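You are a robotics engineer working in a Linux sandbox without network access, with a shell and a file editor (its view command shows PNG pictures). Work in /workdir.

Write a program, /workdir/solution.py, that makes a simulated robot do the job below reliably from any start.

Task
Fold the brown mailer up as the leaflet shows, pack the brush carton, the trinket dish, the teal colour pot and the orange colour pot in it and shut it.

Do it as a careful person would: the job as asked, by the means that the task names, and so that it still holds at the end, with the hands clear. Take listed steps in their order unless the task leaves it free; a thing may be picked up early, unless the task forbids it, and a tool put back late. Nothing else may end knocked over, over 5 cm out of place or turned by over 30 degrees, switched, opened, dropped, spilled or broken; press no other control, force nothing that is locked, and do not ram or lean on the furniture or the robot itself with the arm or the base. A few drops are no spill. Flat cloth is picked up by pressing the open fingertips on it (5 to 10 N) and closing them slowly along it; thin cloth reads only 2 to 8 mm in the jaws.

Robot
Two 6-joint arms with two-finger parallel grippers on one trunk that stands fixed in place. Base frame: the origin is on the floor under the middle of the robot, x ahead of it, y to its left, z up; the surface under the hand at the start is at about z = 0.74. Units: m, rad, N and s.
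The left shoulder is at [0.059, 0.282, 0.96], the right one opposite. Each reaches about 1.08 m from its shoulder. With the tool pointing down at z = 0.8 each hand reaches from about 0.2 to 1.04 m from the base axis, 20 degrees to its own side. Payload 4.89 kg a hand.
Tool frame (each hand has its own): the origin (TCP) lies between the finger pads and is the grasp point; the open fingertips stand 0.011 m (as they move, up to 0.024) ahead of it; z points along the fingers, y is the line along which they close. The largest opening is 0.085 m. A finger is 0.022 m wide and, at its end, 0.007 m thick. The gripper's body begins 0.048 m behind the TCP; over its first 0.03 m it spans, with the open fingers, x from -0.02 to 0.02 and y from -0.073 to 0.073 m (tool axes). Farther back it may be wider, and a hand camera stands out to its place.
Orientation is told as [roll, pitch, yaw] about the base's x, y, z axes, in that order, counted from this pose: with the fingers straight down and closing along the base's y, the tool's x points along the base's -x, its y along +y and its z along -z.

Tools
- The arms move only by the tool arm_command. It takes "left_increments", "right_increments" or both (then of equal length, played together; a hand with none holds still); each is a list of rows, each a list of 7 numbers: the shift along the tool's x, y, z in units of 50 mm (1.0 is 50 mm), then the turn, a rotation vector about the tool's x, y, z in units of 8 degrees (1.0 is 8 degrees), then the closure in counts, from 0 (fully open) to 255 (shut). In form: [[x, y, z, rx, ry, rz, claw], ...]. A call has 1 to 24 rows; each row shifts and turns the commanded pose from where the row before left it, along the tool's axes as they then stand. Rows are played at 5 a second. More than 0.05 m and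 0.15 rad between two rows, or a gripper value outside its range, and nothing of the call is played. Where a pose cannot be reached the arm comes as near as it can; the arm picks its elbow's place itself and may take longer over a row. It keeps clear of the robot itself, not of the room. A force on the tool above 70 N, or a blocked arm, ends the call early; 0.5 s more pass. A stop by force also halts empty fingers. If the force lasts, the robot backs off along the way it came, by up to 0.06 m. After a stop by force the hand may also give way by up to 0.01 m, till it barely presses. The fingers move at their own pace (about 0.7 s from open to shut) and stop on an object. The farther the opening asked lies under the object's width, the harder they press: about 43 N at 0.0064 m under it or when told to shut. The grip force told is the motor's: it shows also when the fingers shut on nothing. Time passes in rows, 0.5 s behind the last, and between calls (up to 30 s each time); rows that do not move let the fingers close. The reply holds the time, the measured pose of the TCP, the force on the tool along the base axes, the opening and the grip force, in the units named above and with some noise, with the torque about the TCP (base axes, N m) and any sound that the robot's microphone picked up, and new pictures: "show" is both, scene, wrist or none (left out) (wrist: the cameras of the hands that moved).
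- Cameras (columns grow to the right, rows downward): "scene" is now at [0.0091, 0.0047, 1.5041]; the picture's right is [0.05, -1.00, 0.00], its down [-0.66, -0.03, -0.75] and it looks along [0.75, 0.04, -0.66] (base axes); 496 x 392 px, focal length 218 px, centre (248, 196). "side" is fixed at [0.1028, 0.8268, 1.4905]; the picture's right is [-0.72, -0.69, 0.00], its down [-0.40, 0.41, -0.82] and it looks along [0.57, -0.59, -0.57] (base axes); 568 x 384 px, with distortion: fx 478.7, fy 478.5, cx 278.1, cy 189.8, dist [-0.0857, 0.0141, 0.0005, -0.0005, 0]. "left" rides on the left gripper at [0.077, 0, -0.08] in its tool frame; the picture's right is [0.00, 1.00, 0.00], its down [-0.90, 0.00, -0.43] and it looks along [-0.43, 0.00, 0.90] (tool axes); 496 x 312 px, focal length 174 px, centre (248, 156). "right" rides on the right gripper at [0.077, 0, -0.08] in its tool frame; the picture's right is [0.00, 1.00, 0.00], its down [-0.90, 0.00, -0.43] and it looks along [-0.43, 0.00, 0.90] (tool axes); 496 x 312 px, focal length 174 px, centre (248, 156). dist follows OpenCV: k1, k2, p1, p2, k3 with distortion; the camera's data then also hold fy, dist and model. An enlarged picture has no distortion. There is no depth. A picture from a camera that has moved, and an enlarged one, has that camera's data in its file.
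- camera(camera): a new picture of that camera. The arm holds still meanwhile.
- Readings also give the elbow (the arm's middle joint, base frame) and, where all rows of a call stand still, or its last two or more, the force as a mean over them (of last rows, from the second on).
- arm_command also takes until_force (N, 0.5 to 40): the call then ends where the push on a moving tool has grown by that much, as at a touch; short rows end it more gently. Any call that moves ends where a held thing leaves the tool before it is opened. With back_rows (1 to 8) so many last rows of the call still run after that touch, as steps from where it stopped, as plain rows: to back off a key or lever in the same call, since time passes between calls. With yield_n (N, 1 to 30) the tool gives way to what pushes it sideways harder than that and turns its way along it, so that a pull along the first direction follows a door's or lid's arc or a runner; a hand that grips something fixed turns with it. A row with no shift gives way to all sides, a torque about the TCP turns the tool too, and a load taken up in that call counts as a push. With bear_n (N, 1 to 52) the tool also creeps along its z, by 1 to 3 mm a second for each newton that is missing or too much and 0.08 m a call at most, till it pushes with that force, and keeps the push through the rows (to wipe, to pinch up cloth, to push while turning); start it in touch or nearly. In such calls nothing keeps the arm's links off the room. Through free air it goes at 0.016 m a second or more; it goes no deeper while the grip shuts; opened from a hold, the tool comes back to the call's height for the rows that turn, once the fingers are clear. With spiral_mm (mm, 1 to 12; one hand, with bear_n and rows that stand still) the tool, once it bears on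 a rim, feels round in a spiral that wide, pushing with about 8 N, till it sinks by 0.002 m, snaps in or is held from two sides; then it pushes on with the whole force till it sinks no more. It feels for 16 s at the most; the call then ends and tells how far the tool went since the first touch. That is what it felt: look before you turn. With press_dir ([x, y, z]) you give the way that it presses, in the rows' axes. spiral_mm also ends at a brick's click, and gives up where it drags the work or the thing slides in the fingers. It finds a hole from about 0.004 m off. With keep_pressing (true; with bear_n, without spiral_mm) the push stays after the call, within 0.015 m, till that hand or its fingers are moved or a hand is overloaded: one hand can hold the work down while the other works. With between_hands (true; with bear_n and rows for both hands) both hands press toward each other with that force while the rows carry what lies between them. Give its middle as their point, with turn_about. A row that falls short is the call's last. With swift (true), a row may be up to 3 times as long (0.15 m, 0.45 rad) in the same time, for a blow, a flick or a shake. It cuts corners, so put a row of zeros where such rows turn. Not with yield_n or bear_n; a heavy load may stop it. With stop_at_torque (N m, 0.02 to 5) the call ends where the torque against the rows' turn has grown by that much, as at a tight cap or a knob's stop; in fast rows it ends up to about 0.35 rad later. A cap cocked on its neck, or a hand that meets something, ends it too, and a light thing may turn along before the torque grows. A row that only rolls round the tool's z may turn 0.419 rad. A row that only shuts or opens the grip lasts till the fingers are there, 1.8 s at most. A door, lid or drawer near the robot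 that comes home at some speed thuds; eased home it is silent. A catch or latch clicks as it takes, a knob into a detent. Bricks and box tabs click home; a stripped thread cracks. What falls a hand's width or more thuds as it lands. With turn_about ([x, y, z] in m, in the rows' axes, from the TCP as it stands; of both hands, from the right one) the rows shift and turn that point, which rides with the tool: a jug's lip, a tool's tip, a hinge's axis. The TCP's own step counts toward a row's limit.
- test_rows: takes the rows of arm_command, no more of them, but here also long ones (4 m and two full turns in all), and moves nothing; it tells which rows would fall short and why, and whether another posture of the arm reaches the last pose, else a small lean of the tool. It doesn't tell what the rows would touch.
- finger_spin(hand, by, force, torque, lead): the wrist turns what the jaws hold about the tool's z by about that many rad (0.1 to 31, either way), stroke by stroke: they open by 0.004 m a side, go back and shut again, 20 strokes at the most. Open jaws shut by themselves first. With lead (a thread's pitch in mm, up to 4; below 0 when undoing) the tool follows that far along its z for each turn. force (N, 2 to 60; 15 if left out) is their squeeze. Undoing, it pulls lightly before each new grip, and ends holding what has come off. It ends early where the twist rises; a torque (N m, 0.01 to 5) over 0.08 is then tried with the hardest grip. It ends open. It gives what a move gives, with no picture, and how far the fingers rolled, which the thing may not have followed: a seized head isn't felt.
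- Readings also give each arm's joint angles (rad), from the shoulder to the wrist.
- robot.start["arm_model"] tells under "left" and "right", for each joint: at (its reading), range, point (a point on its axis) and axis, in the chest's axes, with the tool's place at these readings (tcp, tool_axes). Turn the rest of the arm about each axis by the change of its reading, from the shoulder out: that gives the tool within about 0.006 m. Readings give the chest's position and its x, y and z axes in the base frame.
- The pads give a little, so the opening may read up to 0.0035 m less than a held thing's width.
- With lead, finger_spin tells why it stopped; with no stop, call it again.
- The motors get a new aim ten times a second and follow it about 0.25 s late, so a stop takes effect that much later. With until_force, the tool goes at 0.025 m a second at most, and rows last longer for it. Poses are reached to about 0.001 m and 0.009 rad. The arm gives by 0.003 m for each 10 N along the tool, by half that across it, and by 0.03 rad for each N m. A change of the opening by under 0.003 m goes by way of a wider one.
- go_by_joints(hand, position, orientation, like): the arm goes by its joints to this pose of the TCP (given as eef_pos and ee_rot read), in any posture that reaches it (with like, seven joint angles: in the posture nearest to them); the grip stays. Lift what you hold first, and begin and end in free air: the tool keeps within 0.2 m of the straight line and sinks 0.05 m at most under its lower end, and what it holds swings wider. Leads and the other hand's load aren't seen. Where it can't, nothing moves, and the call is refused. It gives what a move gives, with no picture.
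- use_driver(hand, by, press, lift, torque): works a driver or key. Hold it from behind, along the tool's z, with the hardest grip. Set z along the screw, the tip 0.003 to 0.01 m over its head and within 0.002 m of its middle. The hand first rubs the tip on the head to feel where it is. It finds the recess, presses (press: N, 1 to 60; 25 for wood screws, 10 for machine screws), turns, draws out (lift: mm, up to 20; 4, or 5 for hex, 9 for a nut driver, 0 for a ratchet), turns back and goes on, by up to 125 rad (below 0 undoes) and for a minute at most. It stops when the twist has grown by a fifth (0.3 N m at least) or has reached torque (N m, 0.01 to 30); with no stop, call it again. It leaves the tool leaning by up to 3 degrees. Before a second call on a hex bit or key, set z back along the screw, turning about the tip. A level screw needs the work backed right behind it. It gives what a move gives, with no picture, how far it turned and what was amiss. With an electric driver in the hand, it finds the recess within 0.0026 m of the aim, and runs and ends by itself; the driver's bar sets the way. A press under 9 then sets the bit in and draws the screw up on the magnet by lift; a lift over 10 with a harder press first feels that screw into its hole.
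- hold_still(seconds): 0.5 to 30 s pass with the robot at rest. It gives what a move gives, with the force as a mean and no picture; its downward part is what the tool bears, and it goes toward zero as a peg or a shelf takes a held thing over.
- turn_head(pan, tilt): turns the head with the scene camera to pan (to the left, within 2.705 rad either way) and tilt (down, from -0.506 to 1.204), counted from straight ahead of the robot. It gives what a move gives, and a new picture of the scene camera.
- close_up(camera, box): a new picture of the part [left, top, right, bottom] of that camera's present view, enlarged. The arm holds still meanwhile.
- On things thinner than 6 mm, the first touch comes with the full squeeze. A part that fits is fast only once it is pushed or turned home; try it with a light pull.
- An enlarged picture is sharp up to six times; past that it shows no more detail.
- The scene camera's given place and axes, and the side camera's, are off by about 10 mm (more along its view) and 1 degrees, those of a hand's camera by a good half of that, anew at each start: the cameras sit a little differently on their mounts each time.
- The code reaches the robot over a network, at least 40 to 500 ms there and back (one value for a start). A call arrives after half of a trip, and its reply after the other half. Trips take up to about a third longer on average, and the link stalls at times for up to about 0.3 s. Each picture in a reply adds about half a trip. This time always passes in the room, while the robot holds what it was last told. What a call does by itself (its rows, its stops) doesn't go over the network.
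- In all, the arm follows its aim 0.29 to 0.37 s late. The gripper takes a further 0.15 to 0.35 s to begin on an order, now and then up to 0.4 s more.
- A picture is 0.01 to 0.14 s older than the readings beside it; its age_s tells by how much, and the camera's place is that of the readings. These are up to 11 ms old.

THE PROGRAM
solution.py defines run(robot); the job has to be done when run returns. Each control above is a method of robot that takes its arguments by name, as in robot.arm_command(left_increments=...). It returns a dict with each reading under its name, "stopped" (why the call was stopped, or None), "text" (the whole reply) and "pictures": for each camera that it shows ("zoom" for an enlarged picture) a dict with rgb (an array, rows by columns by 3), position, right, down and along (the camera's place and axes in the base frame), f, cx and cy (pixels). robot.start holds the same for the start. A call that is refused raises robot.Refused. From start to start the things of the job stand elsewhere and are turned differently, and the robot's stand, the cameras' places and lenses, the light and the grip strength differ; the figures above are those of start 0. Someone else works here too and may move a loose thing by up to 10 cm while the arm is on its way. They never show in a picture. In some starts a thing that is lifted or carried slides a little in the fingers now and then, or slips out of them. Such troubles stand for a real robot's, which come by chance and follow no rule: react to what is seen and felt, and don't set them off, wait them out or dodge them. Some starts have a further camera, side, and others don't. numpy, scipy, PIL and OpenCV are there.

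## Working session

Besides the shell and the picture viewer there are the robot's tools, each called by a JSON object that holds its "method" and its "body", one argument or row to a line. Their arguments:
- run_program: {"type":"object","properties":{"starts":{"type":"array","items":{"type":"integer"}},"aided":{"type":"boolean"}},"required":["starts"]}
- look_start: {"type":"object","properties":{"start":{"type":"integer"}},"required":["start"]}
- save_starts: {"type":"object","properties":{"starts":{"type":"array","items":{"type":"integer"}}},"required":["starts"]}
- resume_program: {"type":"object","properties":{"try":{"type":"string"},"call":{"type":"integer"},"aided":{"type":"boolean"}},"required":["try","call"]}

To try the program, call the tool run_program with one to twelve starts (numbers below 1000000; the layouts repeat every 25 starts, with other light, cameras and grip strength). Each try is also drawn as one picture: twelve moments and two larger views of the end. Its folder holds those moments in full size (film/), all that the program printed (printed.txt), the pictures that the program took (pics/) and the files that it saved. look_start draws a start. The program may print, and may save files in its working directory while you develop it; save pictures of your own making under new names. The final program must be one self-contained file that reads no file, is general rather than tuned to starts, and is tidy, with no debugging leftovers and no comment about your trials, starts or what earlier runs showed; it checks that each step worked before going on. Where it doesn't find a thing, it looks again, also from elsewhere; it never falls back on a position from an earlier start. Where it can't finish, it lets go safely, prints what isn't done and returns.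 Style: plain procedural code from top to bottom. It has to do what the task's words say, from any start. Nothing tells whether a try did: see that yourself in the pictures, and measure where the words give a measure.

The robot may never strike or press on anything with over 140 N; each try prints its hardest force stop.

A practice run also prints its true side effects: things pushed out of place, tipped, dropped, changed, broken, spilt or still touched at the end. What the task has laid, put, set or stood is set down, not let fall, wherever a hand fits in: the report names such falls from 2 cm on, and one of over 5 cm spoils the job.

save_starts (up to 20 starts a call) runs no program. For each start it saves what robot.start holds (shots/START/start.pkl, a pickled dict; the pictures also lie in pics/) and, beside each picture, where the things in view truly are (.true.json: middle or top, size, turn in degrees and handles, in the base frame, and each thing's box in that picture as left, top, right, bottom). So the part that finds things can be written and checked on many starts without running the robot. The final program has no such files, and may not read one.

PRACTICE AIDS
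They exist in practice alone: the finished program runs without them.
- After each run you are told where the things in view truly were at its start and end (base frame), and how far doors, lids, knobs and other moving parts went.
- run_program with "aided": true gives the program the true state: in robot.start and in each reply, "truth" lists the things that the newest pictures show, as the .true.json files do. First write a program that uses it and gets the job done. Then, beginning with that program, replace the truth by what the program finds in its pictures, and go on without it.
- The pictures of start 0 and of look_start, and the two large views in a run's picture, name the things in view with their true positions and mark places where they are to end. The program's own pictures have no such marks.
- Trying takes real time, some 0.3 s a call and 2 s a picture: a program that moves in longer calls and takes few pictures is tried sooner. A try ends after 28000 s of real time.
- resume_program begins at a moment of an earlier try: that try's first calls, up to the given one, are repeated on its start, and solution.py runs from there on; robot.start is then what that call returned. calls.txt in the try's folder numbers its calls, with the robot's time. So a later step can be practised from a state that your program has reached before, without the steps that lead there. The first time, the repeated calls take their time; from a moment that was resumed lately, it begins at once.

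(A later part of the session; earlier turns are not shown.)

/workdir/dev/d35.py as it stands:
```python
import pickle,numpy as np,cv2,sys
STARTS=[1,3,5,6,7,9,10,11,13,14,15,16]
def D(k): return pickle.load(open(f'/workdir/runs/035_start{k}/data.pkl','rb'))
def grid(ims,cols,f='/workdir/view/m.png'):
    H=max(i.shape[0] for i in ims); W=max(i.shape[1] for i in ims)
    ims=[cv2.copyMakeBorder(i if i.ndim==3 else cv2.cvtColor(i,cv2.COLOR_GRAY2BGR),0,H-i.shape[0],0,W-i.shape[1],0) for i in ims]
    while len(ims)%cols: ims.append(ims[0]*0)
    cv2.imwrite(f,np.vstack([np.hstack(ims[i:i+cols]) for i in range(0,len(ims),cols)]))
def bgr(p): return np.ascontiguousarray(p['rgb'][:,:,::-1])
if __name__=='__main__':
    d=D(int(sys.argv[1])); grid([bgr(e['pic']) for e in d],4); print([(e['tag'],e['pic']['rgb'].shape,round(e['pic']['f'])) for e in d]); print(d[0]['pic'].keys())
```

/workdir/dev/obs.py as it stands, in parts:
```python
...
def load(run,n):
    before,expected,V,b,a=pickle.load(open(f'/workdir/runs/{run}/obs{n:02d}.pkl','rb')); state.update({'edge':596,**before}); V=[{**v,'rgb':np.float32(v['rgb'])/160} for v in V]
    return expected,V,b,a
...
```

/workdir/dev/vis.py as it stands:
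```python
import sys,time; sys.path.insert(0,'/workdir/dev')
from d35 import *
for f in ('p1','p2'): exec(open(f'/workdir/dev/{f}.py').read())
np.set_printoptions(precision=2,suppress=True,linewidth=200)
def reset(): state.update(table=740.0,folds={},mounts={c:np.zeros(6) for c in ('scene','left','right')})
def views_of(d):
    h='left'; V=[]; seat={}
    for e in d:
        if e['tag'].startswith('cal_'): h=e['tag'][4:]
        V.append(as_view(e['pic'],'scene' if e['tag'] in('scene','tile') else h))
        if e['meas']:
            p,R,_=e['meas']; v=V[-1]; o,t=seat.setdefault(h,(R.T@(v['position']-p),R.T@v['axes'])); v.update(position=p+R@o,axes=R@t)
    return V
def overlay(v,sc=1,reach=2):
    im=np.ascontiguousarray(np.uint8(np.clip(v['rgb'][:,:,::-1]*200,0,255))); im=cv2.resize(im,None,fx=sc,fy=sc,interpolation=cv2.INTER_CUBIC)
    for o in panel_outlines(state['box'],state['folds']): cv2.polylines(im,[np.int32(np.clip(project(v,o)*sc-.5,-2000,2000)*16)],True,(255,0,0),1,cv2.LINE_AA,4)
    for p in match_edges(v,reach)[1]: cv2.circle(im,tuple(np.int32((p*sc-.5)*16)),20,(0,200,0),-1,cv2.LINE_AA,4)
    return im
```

```bash
cd /workdir/dev && cat p5.py; cat debug.py; cat build.sh; cat sum.py
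```

```text
# ---------------------------------------------------------------- packing

# Each item is gripped this high over its underside, the wrist pitched toward the hand's camera. In the box it is tilted
# about its lower edge, so that the hand's knuckles stay clear of the nearest wall.
PACKING = {
    "teal pot": {"hand": "right", "grip": 10, "pitch": 15, "spot": (52, 21), "camera": -90, "tilt": 18, "toward": 180},
    "orange pot": {"hand": "right", "grip": 10, "pitch": 15, "spot": (52, -21), "camera": -90, "tilt": 18, "toward": 180},
    "brush carton": {"hand": "left", "grip": 8, "pitch": 0, "spot": (21, 34), "camera": 0, "tilt": 24, "toward": -90},
    "trinket dish": {"hand": "left", "grip": 7, "pitch": 10, "spot": (18, -13), "camera": -90, "tilt": 0, "toward": 0}}


def pose_in_box(name):
    plan, half = PACKING[name], ITEMS[name]["size"][1] / 2
    hand, (u, v) = plan["hand"], plan["spot"]
    camera, toward = box_bearing(hand, plan["camera"]), box_bearing(hand, plan["toward"])
    tilt = turn(level(toward + 90), plan["tilt"])
    underside = box_point(SIDE[hand] * u, v, 3) + half * (level(toward) - tilt @ level(toward))
    return grip_pose(name, underside, tilt @ hand_axes(camera, plan["pitch"], camera), tilt @ Z)


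def look_inside(hand):
    """The places of the items that lie in the box."""
    move(hand, at(hand, 70, -28, 130, 180, 20, 0))
    wait()
    view = look(hand)
    middle = box_point(0, 0)[:2]
    places = {name: spot_item(name, [view], middle - (55, 85), middle + (55, 85)) for name in ITEMS}
    return {name: place for name, place in places.items() if place is not None}


def pack(name):
    hand, (u, v) = PACKING[name]["hand"], PACKING[name]["spot"]
    survey([name])
    if choose_grip(name, state["items"][name], True) is None:
        park(name, needed_ground())
    grip = pick(name, True)
    camera = box_bearing(hand, PACKING[name]["camera"])
    beside = opened(grip_pose(name, box_point(SIDE[hand] * 200, 0, 32), hand_axes(camera, PACKING[name]["pitch"], camera)), grip[2])
    move(hand, raised(grip, 32), beside, step=25)
    observe()
    down = pose_in_box(name)
    above = box_point(SIDE[hand] * u / 2, min(v, 0) - 10, 108), down[1], grip[2]
    move(hand, (box_point(SIDE[hand] * 175, -15, 108), down[1], grip[2]), above, opened(raised(down, 50), grip[2]), step=25)
    put_down(name, down)
    move(hand, opened(above, aim(hand)[2]), step=20)
    inside = look_inside(hand)
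    rest(hand)
    expect(name in inside, f"the {name} is not in the box")
    del state["items"][name]


# ---------------------------------------------------------------- shutting

def hold_front_wall(hand):
    def astride(height):
        return backed(opened(at(hand, 46, -58.5, 36, 0, 25, -9), 24), height)

    approach(lambda: {hand: [astride(110)]})
    move(hand, astride(30), astride(0), step=25)
    set_jaws(hand, 0)
    expect(1 < jaws(hand) < 6, "the fingers have missed the front wall")


def release_front_wall(hand):
    set_jaws(hand, 24)
    move(hand, backed(aim(hand), 50), opened(at(hand, 150, -70, 125, 0, 25, -9), 24))


def behind_wing(hand, angle, gap=0):
    return behind_flap(hand, (82.2, 62), 1, 36, 88, angle, 50, np.interp(angle, [0, 45, 90, 175], [25, 3, -10, -35]), gap)


def fold_wing(hand):
    """Turns a wing flat against the upright lid, so that it springs back to a little past square and will pass inside the wall."""
    hold_front_wall(OTHER[hand])
    start, finish = behind_wing(hand, 0, 10), behind_wing(hand, 70, 8)
    move(hand, at(hand, 210, 40, 150, -90, 40, 10), backed(start, 40), start)
    move(hand, *[behind_wing(hand, angle) for angle in np.linspace(0, 178, 22)])
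    wait(3)
    move(hand, *[behind_wing(hand, angle) for angle in np.linspace(178, 80, 7)], finish, backed(finish, 60))
    release_front_wall(OTHER[hand])
    rest(*HANDS)
    observe({f"{hand} wing": 95, "lid": state["folds"]["lid"]})
    expect(state["folds"][f"{hand} wing"] > 75, f"the {hand} wing has not turned in")


def lid_edge(lid):
    """(v, z) of the crease between the lid and its tuck flap."""
    return swung((59.8, 55.3), 109.4, 90 + lid)


def on_tuck_flap(lid, tuck, opening=0, radius=22):
    return opened(at("right", 35, *swung(lid_edge(lid), radius, 90 + lid + tuck), 0, lid + tuck, -90), opening)


def astride_lid(lid, tuck, down_flap, down_lid, lean=None, opening=None):
    """One right fingertip outside the tuck flap and the other on the lid, each so far from the crease between them."""
    near = swung(lid_edge(lid), down_flap, 90 + lid + tuck) + unit(lid + tuck)
    far = swung(lid_edge(lid), down_lid, lid - 90) + unit(lid)
    if lean is None:
        lean, opening = bearing(far - near), np.linalg.norm(far - near)
    return at("right", 0, *swung(near, opening / 2, lean), 0, lean, -90, opening)


def fold_tuck_flap():
    hold_front_wall("left")
    move("right", at("right", 170, 20, 260, 0, 10, 0), at("right", 35, 50, 270, opening=40), on_tuck_flap(-4, 4, 40, 85), on_tuck_flap(-4, 4, 40))
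    set_jaws("right", 0)
    expect(1 < jaws("right") < 6, "the fingers have missed the tuck flap")
    move("right", *[on_tuck_flap(np.interp(angle, [0, 105], [-4, -14]), angle) for angle in np.linspace(5, 105, 15)])
    wait(1)
    move("right", *[on_tuck_flap(np.interp(angle, [55, 105], [-4, -14]), angle) for angle in np.linspace(98, 57, 7)])
    set_jaws("right", 40)
    move("right", on_tuck_flap(-4, 57, 40, 80))
    state["folds"]["tuck flap"] = 53


def shut_lid():
    """Brings the lid down with its tuck flap held in, the left hand standing behind the box so that it cannot slide off."""
    start = astride_lid(-5, 55, 24, 0, 0, 70)
    move("right", raised(start, 50), raised(start, 12))
    move("right", astride_lid(-3, 70, 28, 0, 0, 70), astride_lid(0, 92, 32, 0, 0, 70), step=10)
    release_front_wall("left")
    move("right", astride_lid(15, 92, 33, 0, -5, 65), astride_lid(30, 92, 33, 0, -15, 60), step=10)
    behind = [at("left", 150, 100, 90, -60, 50, 30), at("left", 15, 90, 26, -60, 50, 30)]
    move("left", at("left", 200, 0, 130, -30, 35, 10), *behind)
    move("left", at("left", 10, 70, 24, -60, 50, 30), step=6)
    for stage in ((40, 93, 33, 42), (50, 96, 31, 41), (60, 100, 29, 39), (66, 100, 27, 38), (71, 98, 24, 36), (76, 96, 19, 34)):
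        move("right", astride_lid(*stage), step=10)
    set_jaws("right", 60)
    move("right", raised(aim("right"), 60))
    move("left", *behind[::-1])
    rest(*HANDS)
    state["folds"]["tuck flap"] = 92
    observe({"lid": 76})
    expect(state["folds"]["lid"] > 66, "the tuck flap has not gone in")


def press_lid():
    approach(lambda: {"right": [at("right", 0, -35, 125, -45)]})
    move("right", at("right", 0, -35, 95, -45), at("right", 0, -35, 58, -45), step=5)
    wait(3)
    move("right", at("right", 0, -35, 125, -45), step=10)
    rest("right")
    observe({"lid": 90})
    expect(is_near("lid", 90, 5), "the lid does not stay shut")


# ---------------------------------------------------------------- the job

def begin(robot):
    state.update(robot=robot, clicks=0, carried=None, seats={}, folds={}, items={}, box=np.array([800.0, 0, 0]), edge=0)
    state["mounts"] = {camera: np.zeros(6) for camera in ("scene",) + HANDS}
    state["head view"] = as_view(robot.start["pictures"]["scene"], "scene")
    note(robot.start)
    state["aim"] = {hand: measured(hand) for hand in HANDS}
    state["readings since stop"] = dict.fromkeys(HANDS, 1000)
    chest = np.array(robot.start["chest position"])
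    state["shoulders"] = {hand: (chest + robot.start["arm_model"][hand]["point"][0]) * 1000 for hand in HANDS}


def let_go():
    """Brings the hands clear after a mishap. An item that is still held goes back to where it was picked up."""
    wait()
    if state["carried"]:
        (name, grip), state["carried"] = state["carried"], None
        hand = PACKING[name]["hand"]
        if jaws(hand) > grip[2] + 3:
            move(hand, raised(aim(hand), 80), opened(ready(hand), grip[2]), raised(grip, 60), step=25)
            put_down(name, grip)
    for hand in sorted(HANDS, key=lambda hand: -aim(hand)[0][2]):
        if jaws(hand) > aim(hand)[2] + 1:
            set_jaws(hand, min(jaws(hand) + 22, OPEN))
        if aim(hand)[0][2] < TABLE_Z + 160:
            move(hand, backed(aim(hand), 60), step=15)
            move(hand, raised(aim(hand), max(0, TABLE_Z + 190 - aim(hand)[0][2])))
    move_both({hand: [opened(aside(hand), aim(hand)[2])] for hand in HANDS})


def attempt(step, *arguments):
    """Does one step of the job, again if need be. Gives whether it has worked."""
    for _ in range(4):
        try:
            step(*arguments)
            return True
        except (Trouble, state["robot"].Refused) as trouble:
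            print(f"{step.__name__}: {trouble}")
        for _ in range(3):
            try:
                let_go()
                break
            except (Trouble, state["robot"].Refused) as trouble:
                print(f"let_go: {trouble}")
    return False


JOB = [(calibrate,), (make_room,), (bring_home,), (raise_front_wall,), (fold_back_wall,),
       (fold_ears, "right"), (fold_ears, "left"), (fold_side, "left"), (fold_side, "right"), *[(pack, name) for name in PACKING],
       (fold_wing, "left"), (fold_wing, "right"), (fold_tuck_flap,), (shut_lid,), (press_lid,), (step_aside,)]


def run(robot):
    begin(robot)
    for done, task in enumerate(JOB):
        if not attempt(*task):
            print("Not done:", "; ".join(" ".join([step.__name__, *arguments]).replace("_", " ") for step, *arguments in JOB[done:]))
            return
    print("The mailer is folded, packed and shut.")


# ================= DEV ONLY
import pickle,sys,traceback,os
MAXFAIL=0
np.set_printoptions(precision=1,suppress=True,linewidth=200)
TRACE=(); WATCH=('roll_side','close_side','lock_side','bear_down'); WATCH_AT=(130,0,30)
DBG={"calls":0,"truth":[],"t":0,"n":0}
def log(*a):
    with open("log.txt","a") as f: print(*a,file=f)
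class Proxy:
    def __init__(s,r): s.r=r; s.start=r.start; s.Refused=r.Refused
    def __getattr__(s,n):
        def f(**k):
            DBG["calls"]+=1; r=getattr(s.r,n)(**k)
            if r.get("truth") and n=="close_up": DBG["truth"]=r["truth"]
            if r.get("truth") and n=="camera": DBG["hand truth"]=r["truth"]
            DBG["t"]=r.get("time_s",DBG["t"])
            odd=[l[:150] for l in r["text"].split("\n") if n=="arm_command" and any(w in l for w in ("reach","clear","short","heard","block"))]
            if (odd or r.get("stopped")) and not (r.get("stopped") and "held thing" in r["stopped"] and not state["carried"] and "close_side" in [x.name for x in traceback.extract_stack()]):
                fr=[x for x in traceback.extract_stack() if x.name not in("f","move","move_both","set_jaws")][-1]
                log(f"   !! #{DBG['calls']} {fr.name}:{fr.lineno}",(r.get("stopped") or "")[:110],*odd)
            return r
        return f
def short(n): return "".join(w[0] for w in n.split()) if n!="lid" else n
def true_box():
    T={t["name"]:t for t in DBG["truth"]}
    if "brown mailer" not in T: return None,{}
    m=T["brown mailer"]; A=[(0,0)]; B=[m["centre"][:2]]
    for k,p in {"front wall":(0,-56),"back wall":(0,56),"left outer wall":(-90.8,0),"right outer wall":(90.8,0)}.items():
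        if "brown mailer "+k in T: A.append(p); B.append(T["brown mailer "+k]["pivot"][:2])
    A=np.array(A)@[1,1j]; B=np.array(B)@[1000,1000j]; z=((B-B.mean())*np.conj(A-A.mean())).sum()+4000*np.exp(1j*np.radians(m["yaw"])); z/=abs(z); c=B.mean()-z*A.mean()
    return np.array([c.real,c.imag,np.degrees(np.angle(z))+90]),{k[13:].replace("lid wing","wing"):t["now"] for k,t in T.items() if k.startswith("brown mailer ") and "now" in t}
_fit=fit_mailer
def fit_mailer(*a,**k): DBG["share"]=_fit(*a,**k); return DBG["share"]
_views=mailer_views
def mailer_views():
    V=_views(); DBG["views"]=V; return V
_observe=observe
def observe(expected=None):
    import copy; before=copy.deepcopy({k:state[k] for k in("box","folds","mounts","edge")})
    try: return _observe(expected)
    finally:
        b,a=true_box(); DBG["n"]+=1; fr=[x for x in traceback.extract_stack() if x.name not in("observe",)][-1]
        s=f"  o{DBG['n']} #{DBG['calls']} {fr.name[:12]} s{DBG['share']:.2f} {state['box']}"
        if b is not None: s+=f" e{wrap(state['box']-b)}"
        s+="".join(f" {short(n)}={state['folds'][n]:.0f}"+(f"/{a[n]:.0f}" if n in a else "") for n in expected or {})
        s+="".join(f" ({short(n)} {v:.0f})" for n,v in a.items() if n not in(expected or {}) and abs(v-state['folds'].get(n,0))>4)
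        log(s); pickle.dump((before,expected,[{**v,"rgb":np.uint8(np.clip(v["rgb"]*160,0,255))} for v in DBG["views"]],b,a),open(f"obs{DBG['n']:02d}.pkl","wb"))
_mb=move_both
def move_both(ways,step=40,twist=8.4):
    _mb(ways,step,twist); fr=[x for x in traceback.extract_stack() if x.name not in("move","move_both","set_jaws")][-1]
    if fr.name in WATCH:
        h=list(ways)[0]; c=box_point(SIDE[h]*WATCH_AT[0],*WATCH_AT[1:]); look_closely(c-(60,70,35),c+(60,70,35)); b,a=true_box()
        d=measured(h)[0]-aim(h)[0]; log(f"    {fr.name[:7]}:{fr.lineno} #{DBG['calls']} d{d} f{force(h)} w{jaws(h):.1f}",*[f"{short(n)}={v:.0f}" for n,v in a.items() if n[0]==h[0] and n!="lid" or n in("back wall","front wall","lid","tuck flap")])
    if fr.name in TRACE and min(aim(h)[0][2] for h in ways)<772: log(f"    {fr.name[:8]}:{fr.lineno}",*[f"{h[0]} d{measured(h)[0]-aim(h)[0]} f{force(h)} l{np.hypot(*lean_and_yaw(aim(h)[1])[:2]):.0f}" for h in ways])
_inside=look_inside
def look_inside(hand):
    P=_inside(hand); loc=lambda p:np.array([(p[:2]-state["box"][:2])@unit(state["box"][2]+90),(p[:2]-state["box"][:2])@unit(state["box"][2])])
    T=[(t["name"],np.array(t["centre"])*1000) for t in DBG.get("hand truth",[]) if "centre" in t and t["name"] in("colour pot","brush carton","trinket dish")]
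    log("  in",*[f"{short(n)}{loc(p)}" for n,p in P.items()],"|",*[f"{short(n)}{np.append(loc(p),p[2]-740)}" for n,p in T if abs(loc(p)).max()<100]); return P
_expect=expect
def expect(c,m):
    if not c: log(f"   XX #{DBG['calls']}",m,[round(jaws(h),1) for h in HANDS],force("left"),force("right"))
    _expect(c,m)
def logged(step,k):
    def f(*a):
        log(f"{k} {step.__name__}{a or ''} #{DBG['calls']} t{DBG['t']:.0f}")
        pickle.dump(({k:v for k,v in state.items() if k!="robot"},DBG["calls"],DBG["n"]),open(f"state{k:02d}.pkl" if not os.path.exists(f"state{k:02d}.pkl") else f"state{k:02d}r.pkl","wb"))
        if k>=STOP: raise SystemExit
        try: return step(*a)
        except Trouble as t:
            log("   TT",t); DBG["fails"]=DBG.get("fails",0)+1
            if DBG["fails"]>MAXFAIL: print("TROUBLE",t); raise SystemExit
            raise
    f.__name__=step.__name__; return f
_run=run; _begin=begin
def run(robot):
    global begin,JOB
    JOB=[(logged(s[0],k),*s[1:]) for k,s in enumerate(JOB)]
    if RESUME:
        def begin(r):
            s,DBG["calls"],DBG["n"]=pickle.load(open(f"/workdir/runs/{RESUME[0]}/state{RESUME[1]:02d}.pkl","rb")); state.update(s,robot=r)
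        JOB=JOB[RESUME[1]:]
    try: _run(Proxy(robot))
    except SystemExit: pass
    except Trouble as t: print("TROUBLE",t)
    log("end",DBG["t"])
#!/bin/bash
# usage: build.sh [STOP] [RESUME_DIR STEP]
cd /workdir; cat dev/p[0-9]*.py dev/debug.py > solution.py; echo "STOP=${1:-99}" >> solution.py
if [ -n "$2" ]; then echo "RESUME=('$2',$3)" >> solution.py; grep "^$3 " runs/$2/log.txt; else echo "RESUME=None" >> solution.py; fi
import sys,glob,re
for d in sorted(glob.glob(f'/workdir/runs/{sys.argv[1]}_*'),key=lambda d:int(d.split('start')[1])):
    try: L=open(d+'/log.txt').read().split('\n')
    except FileNotFoundError: print(d,'no log'); continue
    print('==',d.split('/')[-1]); step=''; vals=[]; ins=''; clicks=0
    for l in L:
        if re.match(r'\d+ ',l): step=l.split(' #')[0]
        elif l.startswith('  in'): ins=l
        elif 'click' in l and 'lock_side' in l: clicks+=l.split('heard')[1].count('click')
        elif l.startswith(('   !!','   TT','end')): print(' ',step,'|',l.strip()[:190].replace('; the commanded pose is now the measured one',''))
        elif l.startswith('  o'):
            s=float(re.search(r' s(\d\.\d+)',l).group(1)); e=re.search(r' e\[(.*?)\]',l); e=[abs(float(x)) for x in e.group(1).split()] if e else [0]
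            if s<0.65 or max(e)>2: print(' ',step,'|',l.strip()[:150])
            vals+=re.findall(r' (\w+=\S+)',l)
    print('  ',' '.join(v for v in vals if not re.match('lid=-?[0-4](/|$)|..e=-',v)),f'clicks {clicks}'); print(ins) if ins else 0
```

```bash
cd /workdir && ls; ls runs | tail -22; ls dev; cat dev/dry.py | head -80; cat dev/t18.py; cat dev/t20.py
```

```text
dev
pics
runs
shots
solution.py
start0
view
038_start11
039_start0
039_start11
040_start11
041_start11
042_start11
043_start0
043_start11
043_start3
044_start0
045_start0
046_start1
046_start2
046_start3
046_start4
046_start5
046_start6
046_start7
046_start8
047_start3
048_start3
049_start3
avg.npy
build.sh
cal35.pkl
d35.py
debug.py
dry.py
geo.py
geo2.py
kin.py
lay.py
lay35.pkl
lib0.py
lib1.py
lib2.py
lib3.py
mont.py
obs.py
p1.py
p2.py
p3.py
p4.py
p5.py
reach.py
sum.py
t1.py
t10.py
t11.py
t12.py
t13.py
t14.py
t15.py
t16.py
t17.py
t18.py
t19.py
t2.py
t20.py
t21.py
t22.py
t3.py
t4.py
t5.py
t6.py
t7.py
t8.py
t9.py
tr.py
util.py
vis.py
import sys,glob,inspect; sys.path.insert(0,'/workdir/dev')
import kin,pickle
for f in sorted(glob.glob('/workdir/dev/p[0-9]*.py')): exec(open(f).read())
np.set_printoptions(precision=0,suppress=True,linewidth=200)
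LOG=[]; Q={}
def capsules(h):
    x,R,P,A=kin.fk(h,Q[h]); P=P*1000; x=x*1000
    el=P[2]; w1=P[3]; w2=P[4]; w3=P[5]; seg=lambda a,b,r:np.c_[np.linspace(a,b,12),np.full(12,r)]
    fl=x-R[:,2]*80
    return np.vstack([seg(w2+(el-w1)*0+(w1-w2)*0,w1,58),seg(el+(w2-w1)*0.9*0,w1,45),seg(w2,w3,52),seg(w3,fl,42),seg(fl,x,28),seg(fl+R[:,0]*50-R[:,2]*10,fl+R[:,0]*80-R[:,2]*10,22)])
def move_both(ways,step=40,twist=8.4):
    steps=in_steps(ways,step,twist); fr=[f for f in inspect.stack(0)[1:] if f.function not in('move','set_jaws','rest','approach','pin','slide')][0]
    for k in range(len(next(iter(steps.values())))):
        e={}
        for h,p in steps.items():
            q,err=kin.ik(h,p[k][0]/1000,p[k][1],Q[h]); Q[h]=q; state['aim'][h]=p[k]; e[h]=(err*1000,spare_reach(h,p[k]))
        a,b=capsules('left'),capsules('right'); d=(np.linalg.norm(a[:,None,:3]-b[None,:,:3],axis=-1)-a[:,None,3]-b[None,:,3]).min()
        for h in e: LOG.append((fr.function,fr.lineno,h,*e[h],d,Q[h].copy()))
def observe(expected=None): state['folds'].update(expected or {}); return 0
def expect(c,m): pass
def wait(s=0): pass
def check_aim(h): pass
def log(*a): pass
def measured(h): return state['aim'][h]
def force(h): return np.zeros(3)
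def look(c): return None
def spot_item(name,*a): return state['items'].get(name)
def setup(box):
    LOG.clear(); globals()['DEPTHS']=[0,0,40]*12; state.update(clicks=2,carried=None,folds={},items={},box=np.array(box,float),home=np.array(box,float),clutter=np.array([[0.,0]]),edge=box[0]-62)
    state['shoulders']={h:(np.array(kin.M[h]['point'][0])+[0,0,.96])*1000 for h in HANDS}; state['aim']={h:aside(h) for h in HANDS}
    for h in HANDS: Q[h]=kin.ik(h,aside(h)[0]/1000,aside(h)[1])[0]
def report(tag):
    out={}
    for f,l,h,err,sp,d,q in LOG:
        if err>0.5 or sp<5 or d<15:
            o=out.setdefault((f,l,h[0]),[0,999,999]); o[:]=max(o[0],err),min(o[1],sp),min(o[2],d)
    print(tag,len(LOG),' '.join(f"{f}:{l}{h}{np.array(o)}" for (f,l,h),o in out.items()))
if __name__=='__main__':
    for box in ((657,0,0),(707,0,0),(712,40,2),(712,-40,-2),(652,40,0)):
        setup(box); state['items']={"teal pot":np.array([800,-320,0.]),"orange pot":np.array([720,-320,0.]),"brush carton":np.array([720,320,0.]),"trinket dish":np.array([850,330,0.])}
        for step,*a in JOB[3:]: step(*a)
        report(box)
    E=np.array([(l[3],l[4]) for l in LOG]); print('min spare with ok ik',E[E[:,0]<0.2,1].min())
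exec(open('/workdir/dev/dry.py').read().split("if __name__")[0])
import time
from d35 import grid
L=pickle.load(open('/workdir/dev/lay35.pkl','rb')); ims=[]
def survey(n): step_aside()
def expect(c,m):
    if not c and ('free' in m or 'cannot' in m): raise Trouble(m)
for k,(box,edge,items,cl) in L.items():
    setup(box); state.update(edge=edge,items=dict(items)); clutter=lambda v:cl
    im=np.full((300,520,3),255,np.uint8); px=lambda p:np.int32(np.stack([260-np.array(p)[...,1]*.45,300-(np.array(p)[...,0]-500)*.45],-1))
    cv2.line(im,(0,int(300-(edge-500)*.45)),(520,int(300-(edge-500)*.45)),(0,0,0))
    for p in px(cl): cv2.circle(im,tuple(p),1,(90,90,90))
    t0=time.time()
    try: make_room()
    except Trouble as t: print(t)
    for p in px(needed_ground().data): cv2.circle(im,tuple(p),0,(180,220,255))
    for o in panel_outlines(box,{}): cv2.polylines(im,[px(o)],True,(0,90,180))
    for n in items:
        cv2.polylines(im,[cv2.convexHull(px(footprint(n,items[n])))],True,(0,0,255)); cv2.fillPoly(im,[cv2.convexHull(px(footprint(n,state['items'][n])))],(0,160,0)); cv2.line(im,tuple(px(items[n][:2])),tuple(px(state['items'][n][:2])),0)
    bring_home()
    try:
        for n in PACKING: pack(n)
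    except Trouble as t: print(t)
    report(f"{k} {state['home']}"); cv2.putText(im,str(k),(3,14),0,0.5,(0,0,0),1); ims.append(im)
grid(ims,3)
exec(open('/workdir/dev/dry.py').read().split("if __name__")[0])
def gap(box,crossed,z=0,out=0,back=0):
    for h in HANDS:
        p=in_notch(h,box+Y*SIDE[h]*out,crossed,z); q,err=kin.ik(h,p[0]/1000,p[1],Q[h]); Q[h]=q
    a,b=capsules('left'),capsules('right'); D=(np.linalg.norm(a[:,None,:3]-b[None,:,:3],axis=-1)-a[:,None,3]-b[None,:,3]); return D.min()
for mx,my in ((786,0),(786,-25),(770,0),(750,0),(736,0)):
    for crossed,hd in ((True,77),(True,82),(False,86)):
        setup((707,0,0)); box=np.append(np.array([mx,my])-50*unit(hd),hd)
        print(mx,my,crossed,hd,*[f"z{z}o{o}:{gap(box,crossed,z,o):.0f}" for z,o in ((0,0),(30,0),(90,0),(110,40),(130,60),(130,120),(40,30),(50,60),(70,120))])
```

View /workdir/start0/pics/000_scene.png

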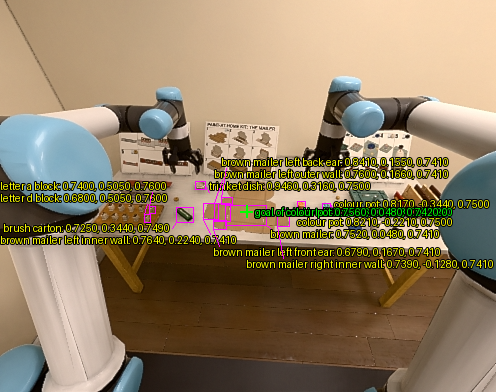

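```bash
cd /workdir; python3 dev/sum.py 046
```

```text
== 046_start1
  8 fold_side('right',) | TT the right side flap has not lifted
  16 shut_lid | !! #408 shut_lid:1255 stopped in row 1 (right hand): the held thing left the tool
  18 step_aside | end 887.0
   fw=84 bw=26/26 bw=94 fw=89 bw=84 fw=81 rbe=93/93 rfe=90/91 bw=85 fw=83 lbe=91 lfe=90/93 liw=14 low=89/89 bw=85 riw=-0 riw=13 row=90/89 bw=85 lw=95/96 rw=98/96 lid=81 lid=90 clicks 4
  in tp[-47.4  20.4] op[-50.4 -18.7] bc[27.5 34. ] td[ 19.  -15.7] | bc[27.9 33.  11. ] td[ 19.3 -16.1  12. ] cp[-47.   20.4  12. ] cp[-49.7 -18.6  12. ]
== 046_start2
  1 make_room | !! #62 park:851  right hand out of reach, approached as far as the arm can: row 3 (row 3: joint 3 at its end (1 is at the shoulder); short by 0.03 m and 0.0 rad)
  1 make_room | TT a pose is out of reach
  1 make_room | !! #64 let_go:1301  right hand out of reach, approached as far as the arm can: row 4 (row 4: joint 3 at its end (1 is at the shoulder); short by 0.015 m and 0.0 rad)
  10 pack('orange pot',) | TT the orange pot is not in the box
  10 pack('orange pot',) | TT the fingers keep missing the orange pot
  10 pack('orange pot',) | end 634.5
   fw=81 bw=26/25 bw=94 fw=89 bw=84 fw=81 rbe=91 rfe=90/91 bw=85 fw=80 lbe=94 lfe=90/91 liw=15 low=89/89 bw=86 riw=15 row=90/89 bw=86 clicks 4
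  in tp[-50.   20.1] | cp[-49.3  19.8  12. ] cp[-48.3 -21.2  12. ]
== 046_start3
  7 fold_side('left',) | TT the left side flap has not lifted
  7 fold_side('left',) | TT the left wall has not locked
  7 fold_side('left',) | TT the left wall has not locked
  7 fold_side('left',) | end 533.7
   fw=83 bw=26/25 bw=93 fw=91 bw=83 fw=84 rbe=86 rfe=90/93 bw=83 fw=81 lbe=91 lfe=90/90 liw=8 liw=11 low=51/51 bw=83 liw=13 low=51/52 bw=84 clicks 0
== 046_start4
  11 pack('brush carton',) | TT the brush carton cannot be gripped where it is
  11 pack('brush carton',) | TT the brush carton cannot be gripped where it is
  11 pack('brush carton',) | TT the brush carton cannot be gripped where it is
  11 pack('brush carton',) | end 552.0
   fw=81 bw=26/26 bw=94 fw=87 bw=82 fw=80 rbe=91 rfe=90/90 bw=84 fw=79 lbe=90 lfe=90/91 liw=13 low=89/90 bw=86 riw=16 row=90/90 bw=86 clicks 4
  in tp[-51.3  22.1] op[-52.7 -19.8] | cp[-50.7  22.   12. ] cp[-52.3 -20.   12. ]
== 046_start5
  18 step_aside | end 710.3
   fw=85 bw=26/26 bw=95 fw=86 bw=83 fw=83 rbe=84 rfe=90/91 bw=86 fw=80 lbe=90 lfe=90/90 liw=14 low=89/89 bw=87 riw=16 row=90/89 bw=86 lw=93/93 rw=95/95 lid=79 lid=91 clicks 4
  in tp[-48.7  24.8] op[-49.8 -22.2] bc[20.5 38.7] td[ 18.2 -11.9] | bc[20.9 37.5 11. ] td[ 18.1 -11.6  12. ] cp[-47.8  23.8  12. ] cp[-48.7 -22.2  12. ]
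== 046_start6
  2 bring_home | !! #86 steer:889  left hand out of reach, approached as far as the arm can: row 3 (row 3: the arm would meet the other arm; short by 0.005 m and 0.0 rad)
  2 bring_home | TT a pose is out of reach
  2 bring_home | !! #90 let_go:1301  left hand out of reach, approached as far as the arm can: row 2 (row 2: the arm would meet the other arm; short by 0.007 m and 0.0 rad)
  2 bring_home | !! #92 let_go:1301  left hand out of reach, approached as far as the arm can: row 1 (row 1: the arm would meet the other arm; short by 0.015 m and 0.0 rad)
  2 bring_home | !! #94 let_go:1301  left hand out of reach, approached as far as the arm can: row 1 (row 1: the arm would meet the other arm; short by 0.016 m and 0.0 rad)
  2 bring_home | !! #95 steer:889 stopped in row 1 (left hand): the arm was blocked (arm near the other arm); the commanded pose is now the meas left hand out of reach, approached as far as the arm can: row 
  2 bring_home | TT stopped in row 1 (left hand): the arm was blocked (arm near the other arm)
  2 bring_home | !! #97 let_go:1301  left hand out of reach, approached as far as the arm can: row 1 (row 1: the arm would meet the other arm; short by 0.006 m and 0.0 rad)
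  2 bring_home | !! #99 let_go:1301  left hand out of reach, approached as far as the arm can: row 1 (row 1: the arm would meet the other arm; short by 0.015 m and 0.0 rad)
  2 bring_home | !! #101 let_go:1301  left hand out of reach, approached as far as the arm can: row 1 (row 1: the arm would meet the other arm; short by 0.015 m and 0.0 rad)
  2 bring_home | !! #102 steer:889 stopped in row 1 (left hand): the arm was blocked (arm near the other arm); the commanded pose is now the meas left hand out of reach, approached as far as the arm can: row
  2 bring_home | TT stopped in row 1 (left hand): the arm was blocked (arm near the other arm)
  2 bring_home | end 177.7
    clicks 0
== 046_start7
  7 fold_side('left',) | TT the left side flap has not lifted
  18 step_aside | end 805.3
   fw=79 bw=25/25 bw=94 fw=91 bw=82 fw=82 rbe=90 rfe=90/91 bw=85 fw=81 lbe=87 lfe=90/94 liw=10 liw=10 low=90/90 bw=85 riw=15 row=89/90 bw=85 lw=97/95 rw=96/97 lid=79 lid=87 clicks 4
  in tp[-50.5  19.2] op[-49.1 -21. ] bc[22.4 34.8] td[ 18.5 -12.3] | bc[19.5 33.  11. ] td[ 19.2 -12.   12. ] cp[-49.6  18.6  12. ] cp[-47.9 -21.4  12. ]
== 046_start8
  9 pack('teal pot',) | TT the teal pot is not where it was
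  10 pack('orange pot',) | !! #334 pack:1169  heard: thud, thud
  10 pack('orange pot',) | !! #337 put_down:796  heard: thud, thud
  10 pack('orange pot',) | TT the orange pot is not in the box
  10 pack('orange pot',) | TT not in sight: orange pot
  10 pack('orange pot',) | end 684.0
   fw=84 bw=26/25 bw=95 fw=88 bw=85 fw=84 rbe=91 rfe=90/93 bw=84 fw=80 lbe=95 lfe=90/92 liw=16 low=90/90 bw=86 riw=16 row=89/90 bw=86 clicks 4
  in | cp[ -74.5  -84.7 -730. ]
```

```bash
cd /workdir && grep -n "pack\|  in\|XX" runs/046_start2/log.txt | tail -20; ls runs/046_start2/pics | tail -40 | tr '\n' ' '; cat dev/mont.py; cat dev/t13.py
```

```text
6:   XX #62 a pose is out of reach [0.0, 46.4] [ 0.1 -0.1  1.1] [ 0.1 -0.8  0.1]
9:   XX #64 a pose is out of reach [0.0, 46.4] [ 0.6  0.4 -0.4] [-0.9  0.  -0.1]
40:9 pack('teal pot',) #293 t497
41:  o23 #305 pack s0.96 [660.1  -0.6   0.1] e[ 1.1 -0.6  0.1] (fw 85)
42:  in tp[-50.3  20.3] | cp[-49.4  19.9  12. ]
43:10 pack('orange pot',) #315 t531
44:  o24 #327 pack s0.96 [660.1  -0.7   0.1] e[ 1.1 -0.7  0.1] (fw 85)
45:  in tp[-50.   20.1] | cp[-49.3  19.8  12. ] cp[-48.3 -21.2  12. ]
46:   XX #337 the orange pot is not in the box [0.1, 0.2] [-0.3 -0.2 -0.2] [-1.5  0.   0.7]
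48:10 pack('orange pot',) #339 t569
350_left.json 350_left.png 351_right.json 351_right.png 360_right.json 360_right.png 363_zoom.json 363_zoom.png 364_zoom.json 364_zoom.png 365_zoom.json 365_zoom.png 368_right.json 368_right.png 372_zoom.json 372_zoom.png 373_left.json 373_left.png 374_right.json 374_right.png 383_right.json 383_right.png 389_zoom.json 389_zoom.png 390_zoom.json 390_zoom.png 391_zoom.json 391_zoom.png 393_right.json 393_right.png 399_right.json 399_right.png 401_right.json 401_right.png 408_right.json 408_right.png 414_right.json 414_right.png 420_right.json 420_right.png import sys,glob,cv2,numpy as np,os
# usage: mont.py run cols scale pattern...
run=sorted(glob.glob(f'/workdir/runs/{sys.argv[1]}*'))[-1] if sys.argv[1]!='last' else sorted(glob.glob('/workdir/runs/*'))[-1]
cols=int(sys.argv[2]); sc=float(sys.argv[3]); fs=[]
for p in sys.argv[4:]: fs+=sorted(glob.glob(f'{run}/pics/{p}*.png') or glob.glob(f'{run}/{p}*.png'))
ims=[]
for f in fs:
    im=cv2.imread(f); im=cv2.resize(im,None,fx=sc,fy=sc,interpolation=cv2.INTER_AREA if sc<1 else cv2.INTER_CUBIC)
    cv2.putText(im,os.path.basename(f)[:-4],(3,14),0,0.5,(0,0,255),1); ims.append(im)
H=max(i.shape[0] for i in ims); W=max(i.shape[1] for i in ims)
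ims=[cv2.copyMakeBorder(i,0,H-i.shape[0],0,W-i.shape[1],0) for i in ims]
while len(ims)%cols: ims.append(ims[0]*0)
cv2.imwrite('/workdir/view/m.png',np.vstack([np.hstack(ims[i:i+cols]) for i in range(0,len(ims),cols)]))
print(run,len(fs))
exec(open('/workdir/dev/vis.py').read())
C=pickle.load(open('/workdir/dev/cal35.pkl','rb')); ims=[]
np.set_printoptions(precision=1)
_b=bright_ring; SC=[]
def bright_ring(*a):
    r=_b(*a)
    if a[4]==1: SC.append(round(r[1],2))
    return r
for k in STARTS:
    reset(); d=D(k); V=views_of(d); state['box'],state['mounts']=C[k]; s=f"{k}"; t0=time.time(); state['items']={}; SC.clear()
    T=[t for t in d[0]['truth'] if t['name'] in('brush carton','trinket dish','colour pot')]
    for n in ITEMS:
        p=spot_item(n,V[1:4],(580,-560),(1080,560))
        if p is None: s+=f" | {n} none"; continue
        j=np.argmin([np.linalg.norm(np.array(t['centre'][:2])*1000-p[:2]) for t in T]); c=np.r_[np.array(T[j]['centre'][:2])*1000,T[j]['yaw']]
        v=V[dict(zip(range(4),(8,9,14,15)))[j]]; q=spot_item(n,[v],p[:2]-90,p[:2]+90)
        f=lambda p:'none' if p is None else str(np.r_[p[:2]-c[:2],wrap(p[2]-c[2],180)][:3 if 'cart' in n else 2])
        s+=f" | {f(p)}{f(q)}"
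    print(s,SC,round(time.time()-t0,1))
```

```bash
cd /workdir && python3 dev/mont.py 046_start2 3 1 368_right 383_right 393_right 399_right 401_right 408_right
```

```text
/workdir/runs/046_start2 6
```

View /workdir/view/m.png

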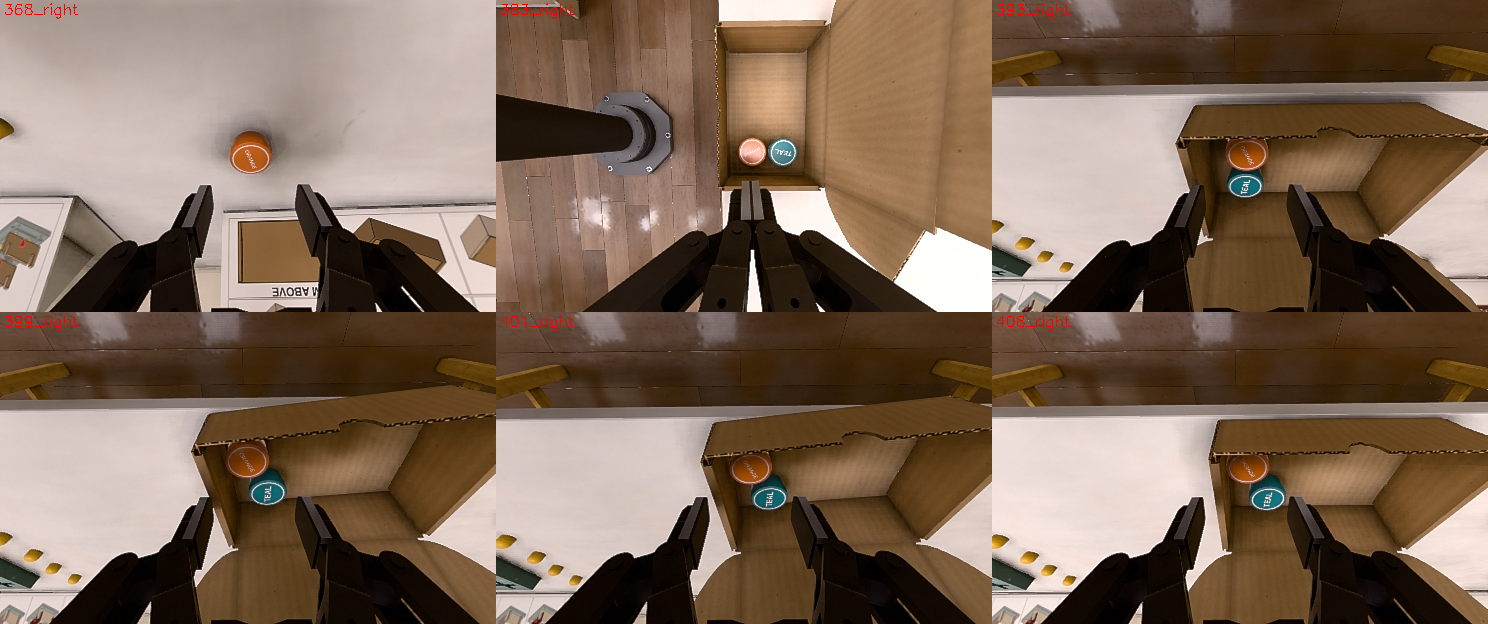

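```bash
cd /workdir && cp -r dev /tmp/dev_backup_050 && python3 - <<'E'
import json,glob,collections
seen=collections.defaultdict(list)
for f in glob.glob('shots/*/pics/*scene*.true.json')+glob.glob('shots/*/*scene*.true.json'):
    T=json.load(open(f)); T=T if isinstance(T,list) else T.get('things',T)
    for t in T:
        if 'centre' in t and 'mailer' not in t['name']:
            seen[t['name']].append((t['centre'],t.get('size'),t.get('yaw')))
import numpy as np
for n,v in seen.items():
    c=np.array([x[0] for x in v]); print(n,len(v),'x',c[:,0].min(),c[:,0].max(),'|y|',abs(c[:,1]).min(),abs(c[:,1]).max(),'sgn',set(np.sign(c[:,1])),'z',c[:,2].max(),v[0][1])
E
```

```text
brush carton 20 x 0.679 0.977 |y| 0.169 0.354 sgn {np.float64(1.0)} z 0.749 [0.095, 0.028, 0.018]
trinket dish 20 x 0.662 1.0 |y| 0.155 0.377 sgn {np.float64(1.0)} z 0.75 [0.058, 0.055, 0.02]
colour pot 40 x 0.649 1.034 |y| 0.113 0.437 sgn {np.float64(-1.0)} z 0.75 [0.037, 0.037, 0.021]
pouring collar 17 x 0.69 0.74 |y| 0.4 0.55 sgn {np.float64(-1.0)} z 0.746 [0.059, 0.059, 0.012]
mould key 21 x 0.785 0.95 |y| 0.418 0.523 sgn {np.float64(-1.0)} z 0.748 [0.019, 0.019, 0.016]
plaster cup model 6 x 0.685 0.735 |y| 0.545 0.645 sgn {np.float64(-1.0)} z 0.766 [0.054, 0.054, 0.052]
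letter d block 8 x 0.68 0.73 |y| 0.405 0.555 sgn {np.float64(1.0)} z 0.76 [0.016, 0.028, 0.031]
letter a block 7 x 0.73 0.79 |y| 0.405 0.605 sgn {np.float64(1.0)} z 0.76 [0.016, 0.028, 0.031]
brass thumb nut 4 x 0.83 0.83 |y| 0.315 0.415 sgn {np.float64(1.0)} z 0.746 [0.025, 0.025, 0.012]
letter e block 5 x 0.68 0.73 |y| 0.455 0.605 sgn {np.float64(1.0)} z 0.76 [0.016, 0.028, 0.031]
letter m block 2 x 0.74 0.74 |y| 0.455 0.555 sgn {np.float64(1.0)} z 0.76 [0.016, 0.028, 0.031]
letter h block 2 x 0.68 0.73 |y| 0.505 0.555 sgn {np.float64(1.0)} z 0.76 [0.016, 0.028, 0.031]
```

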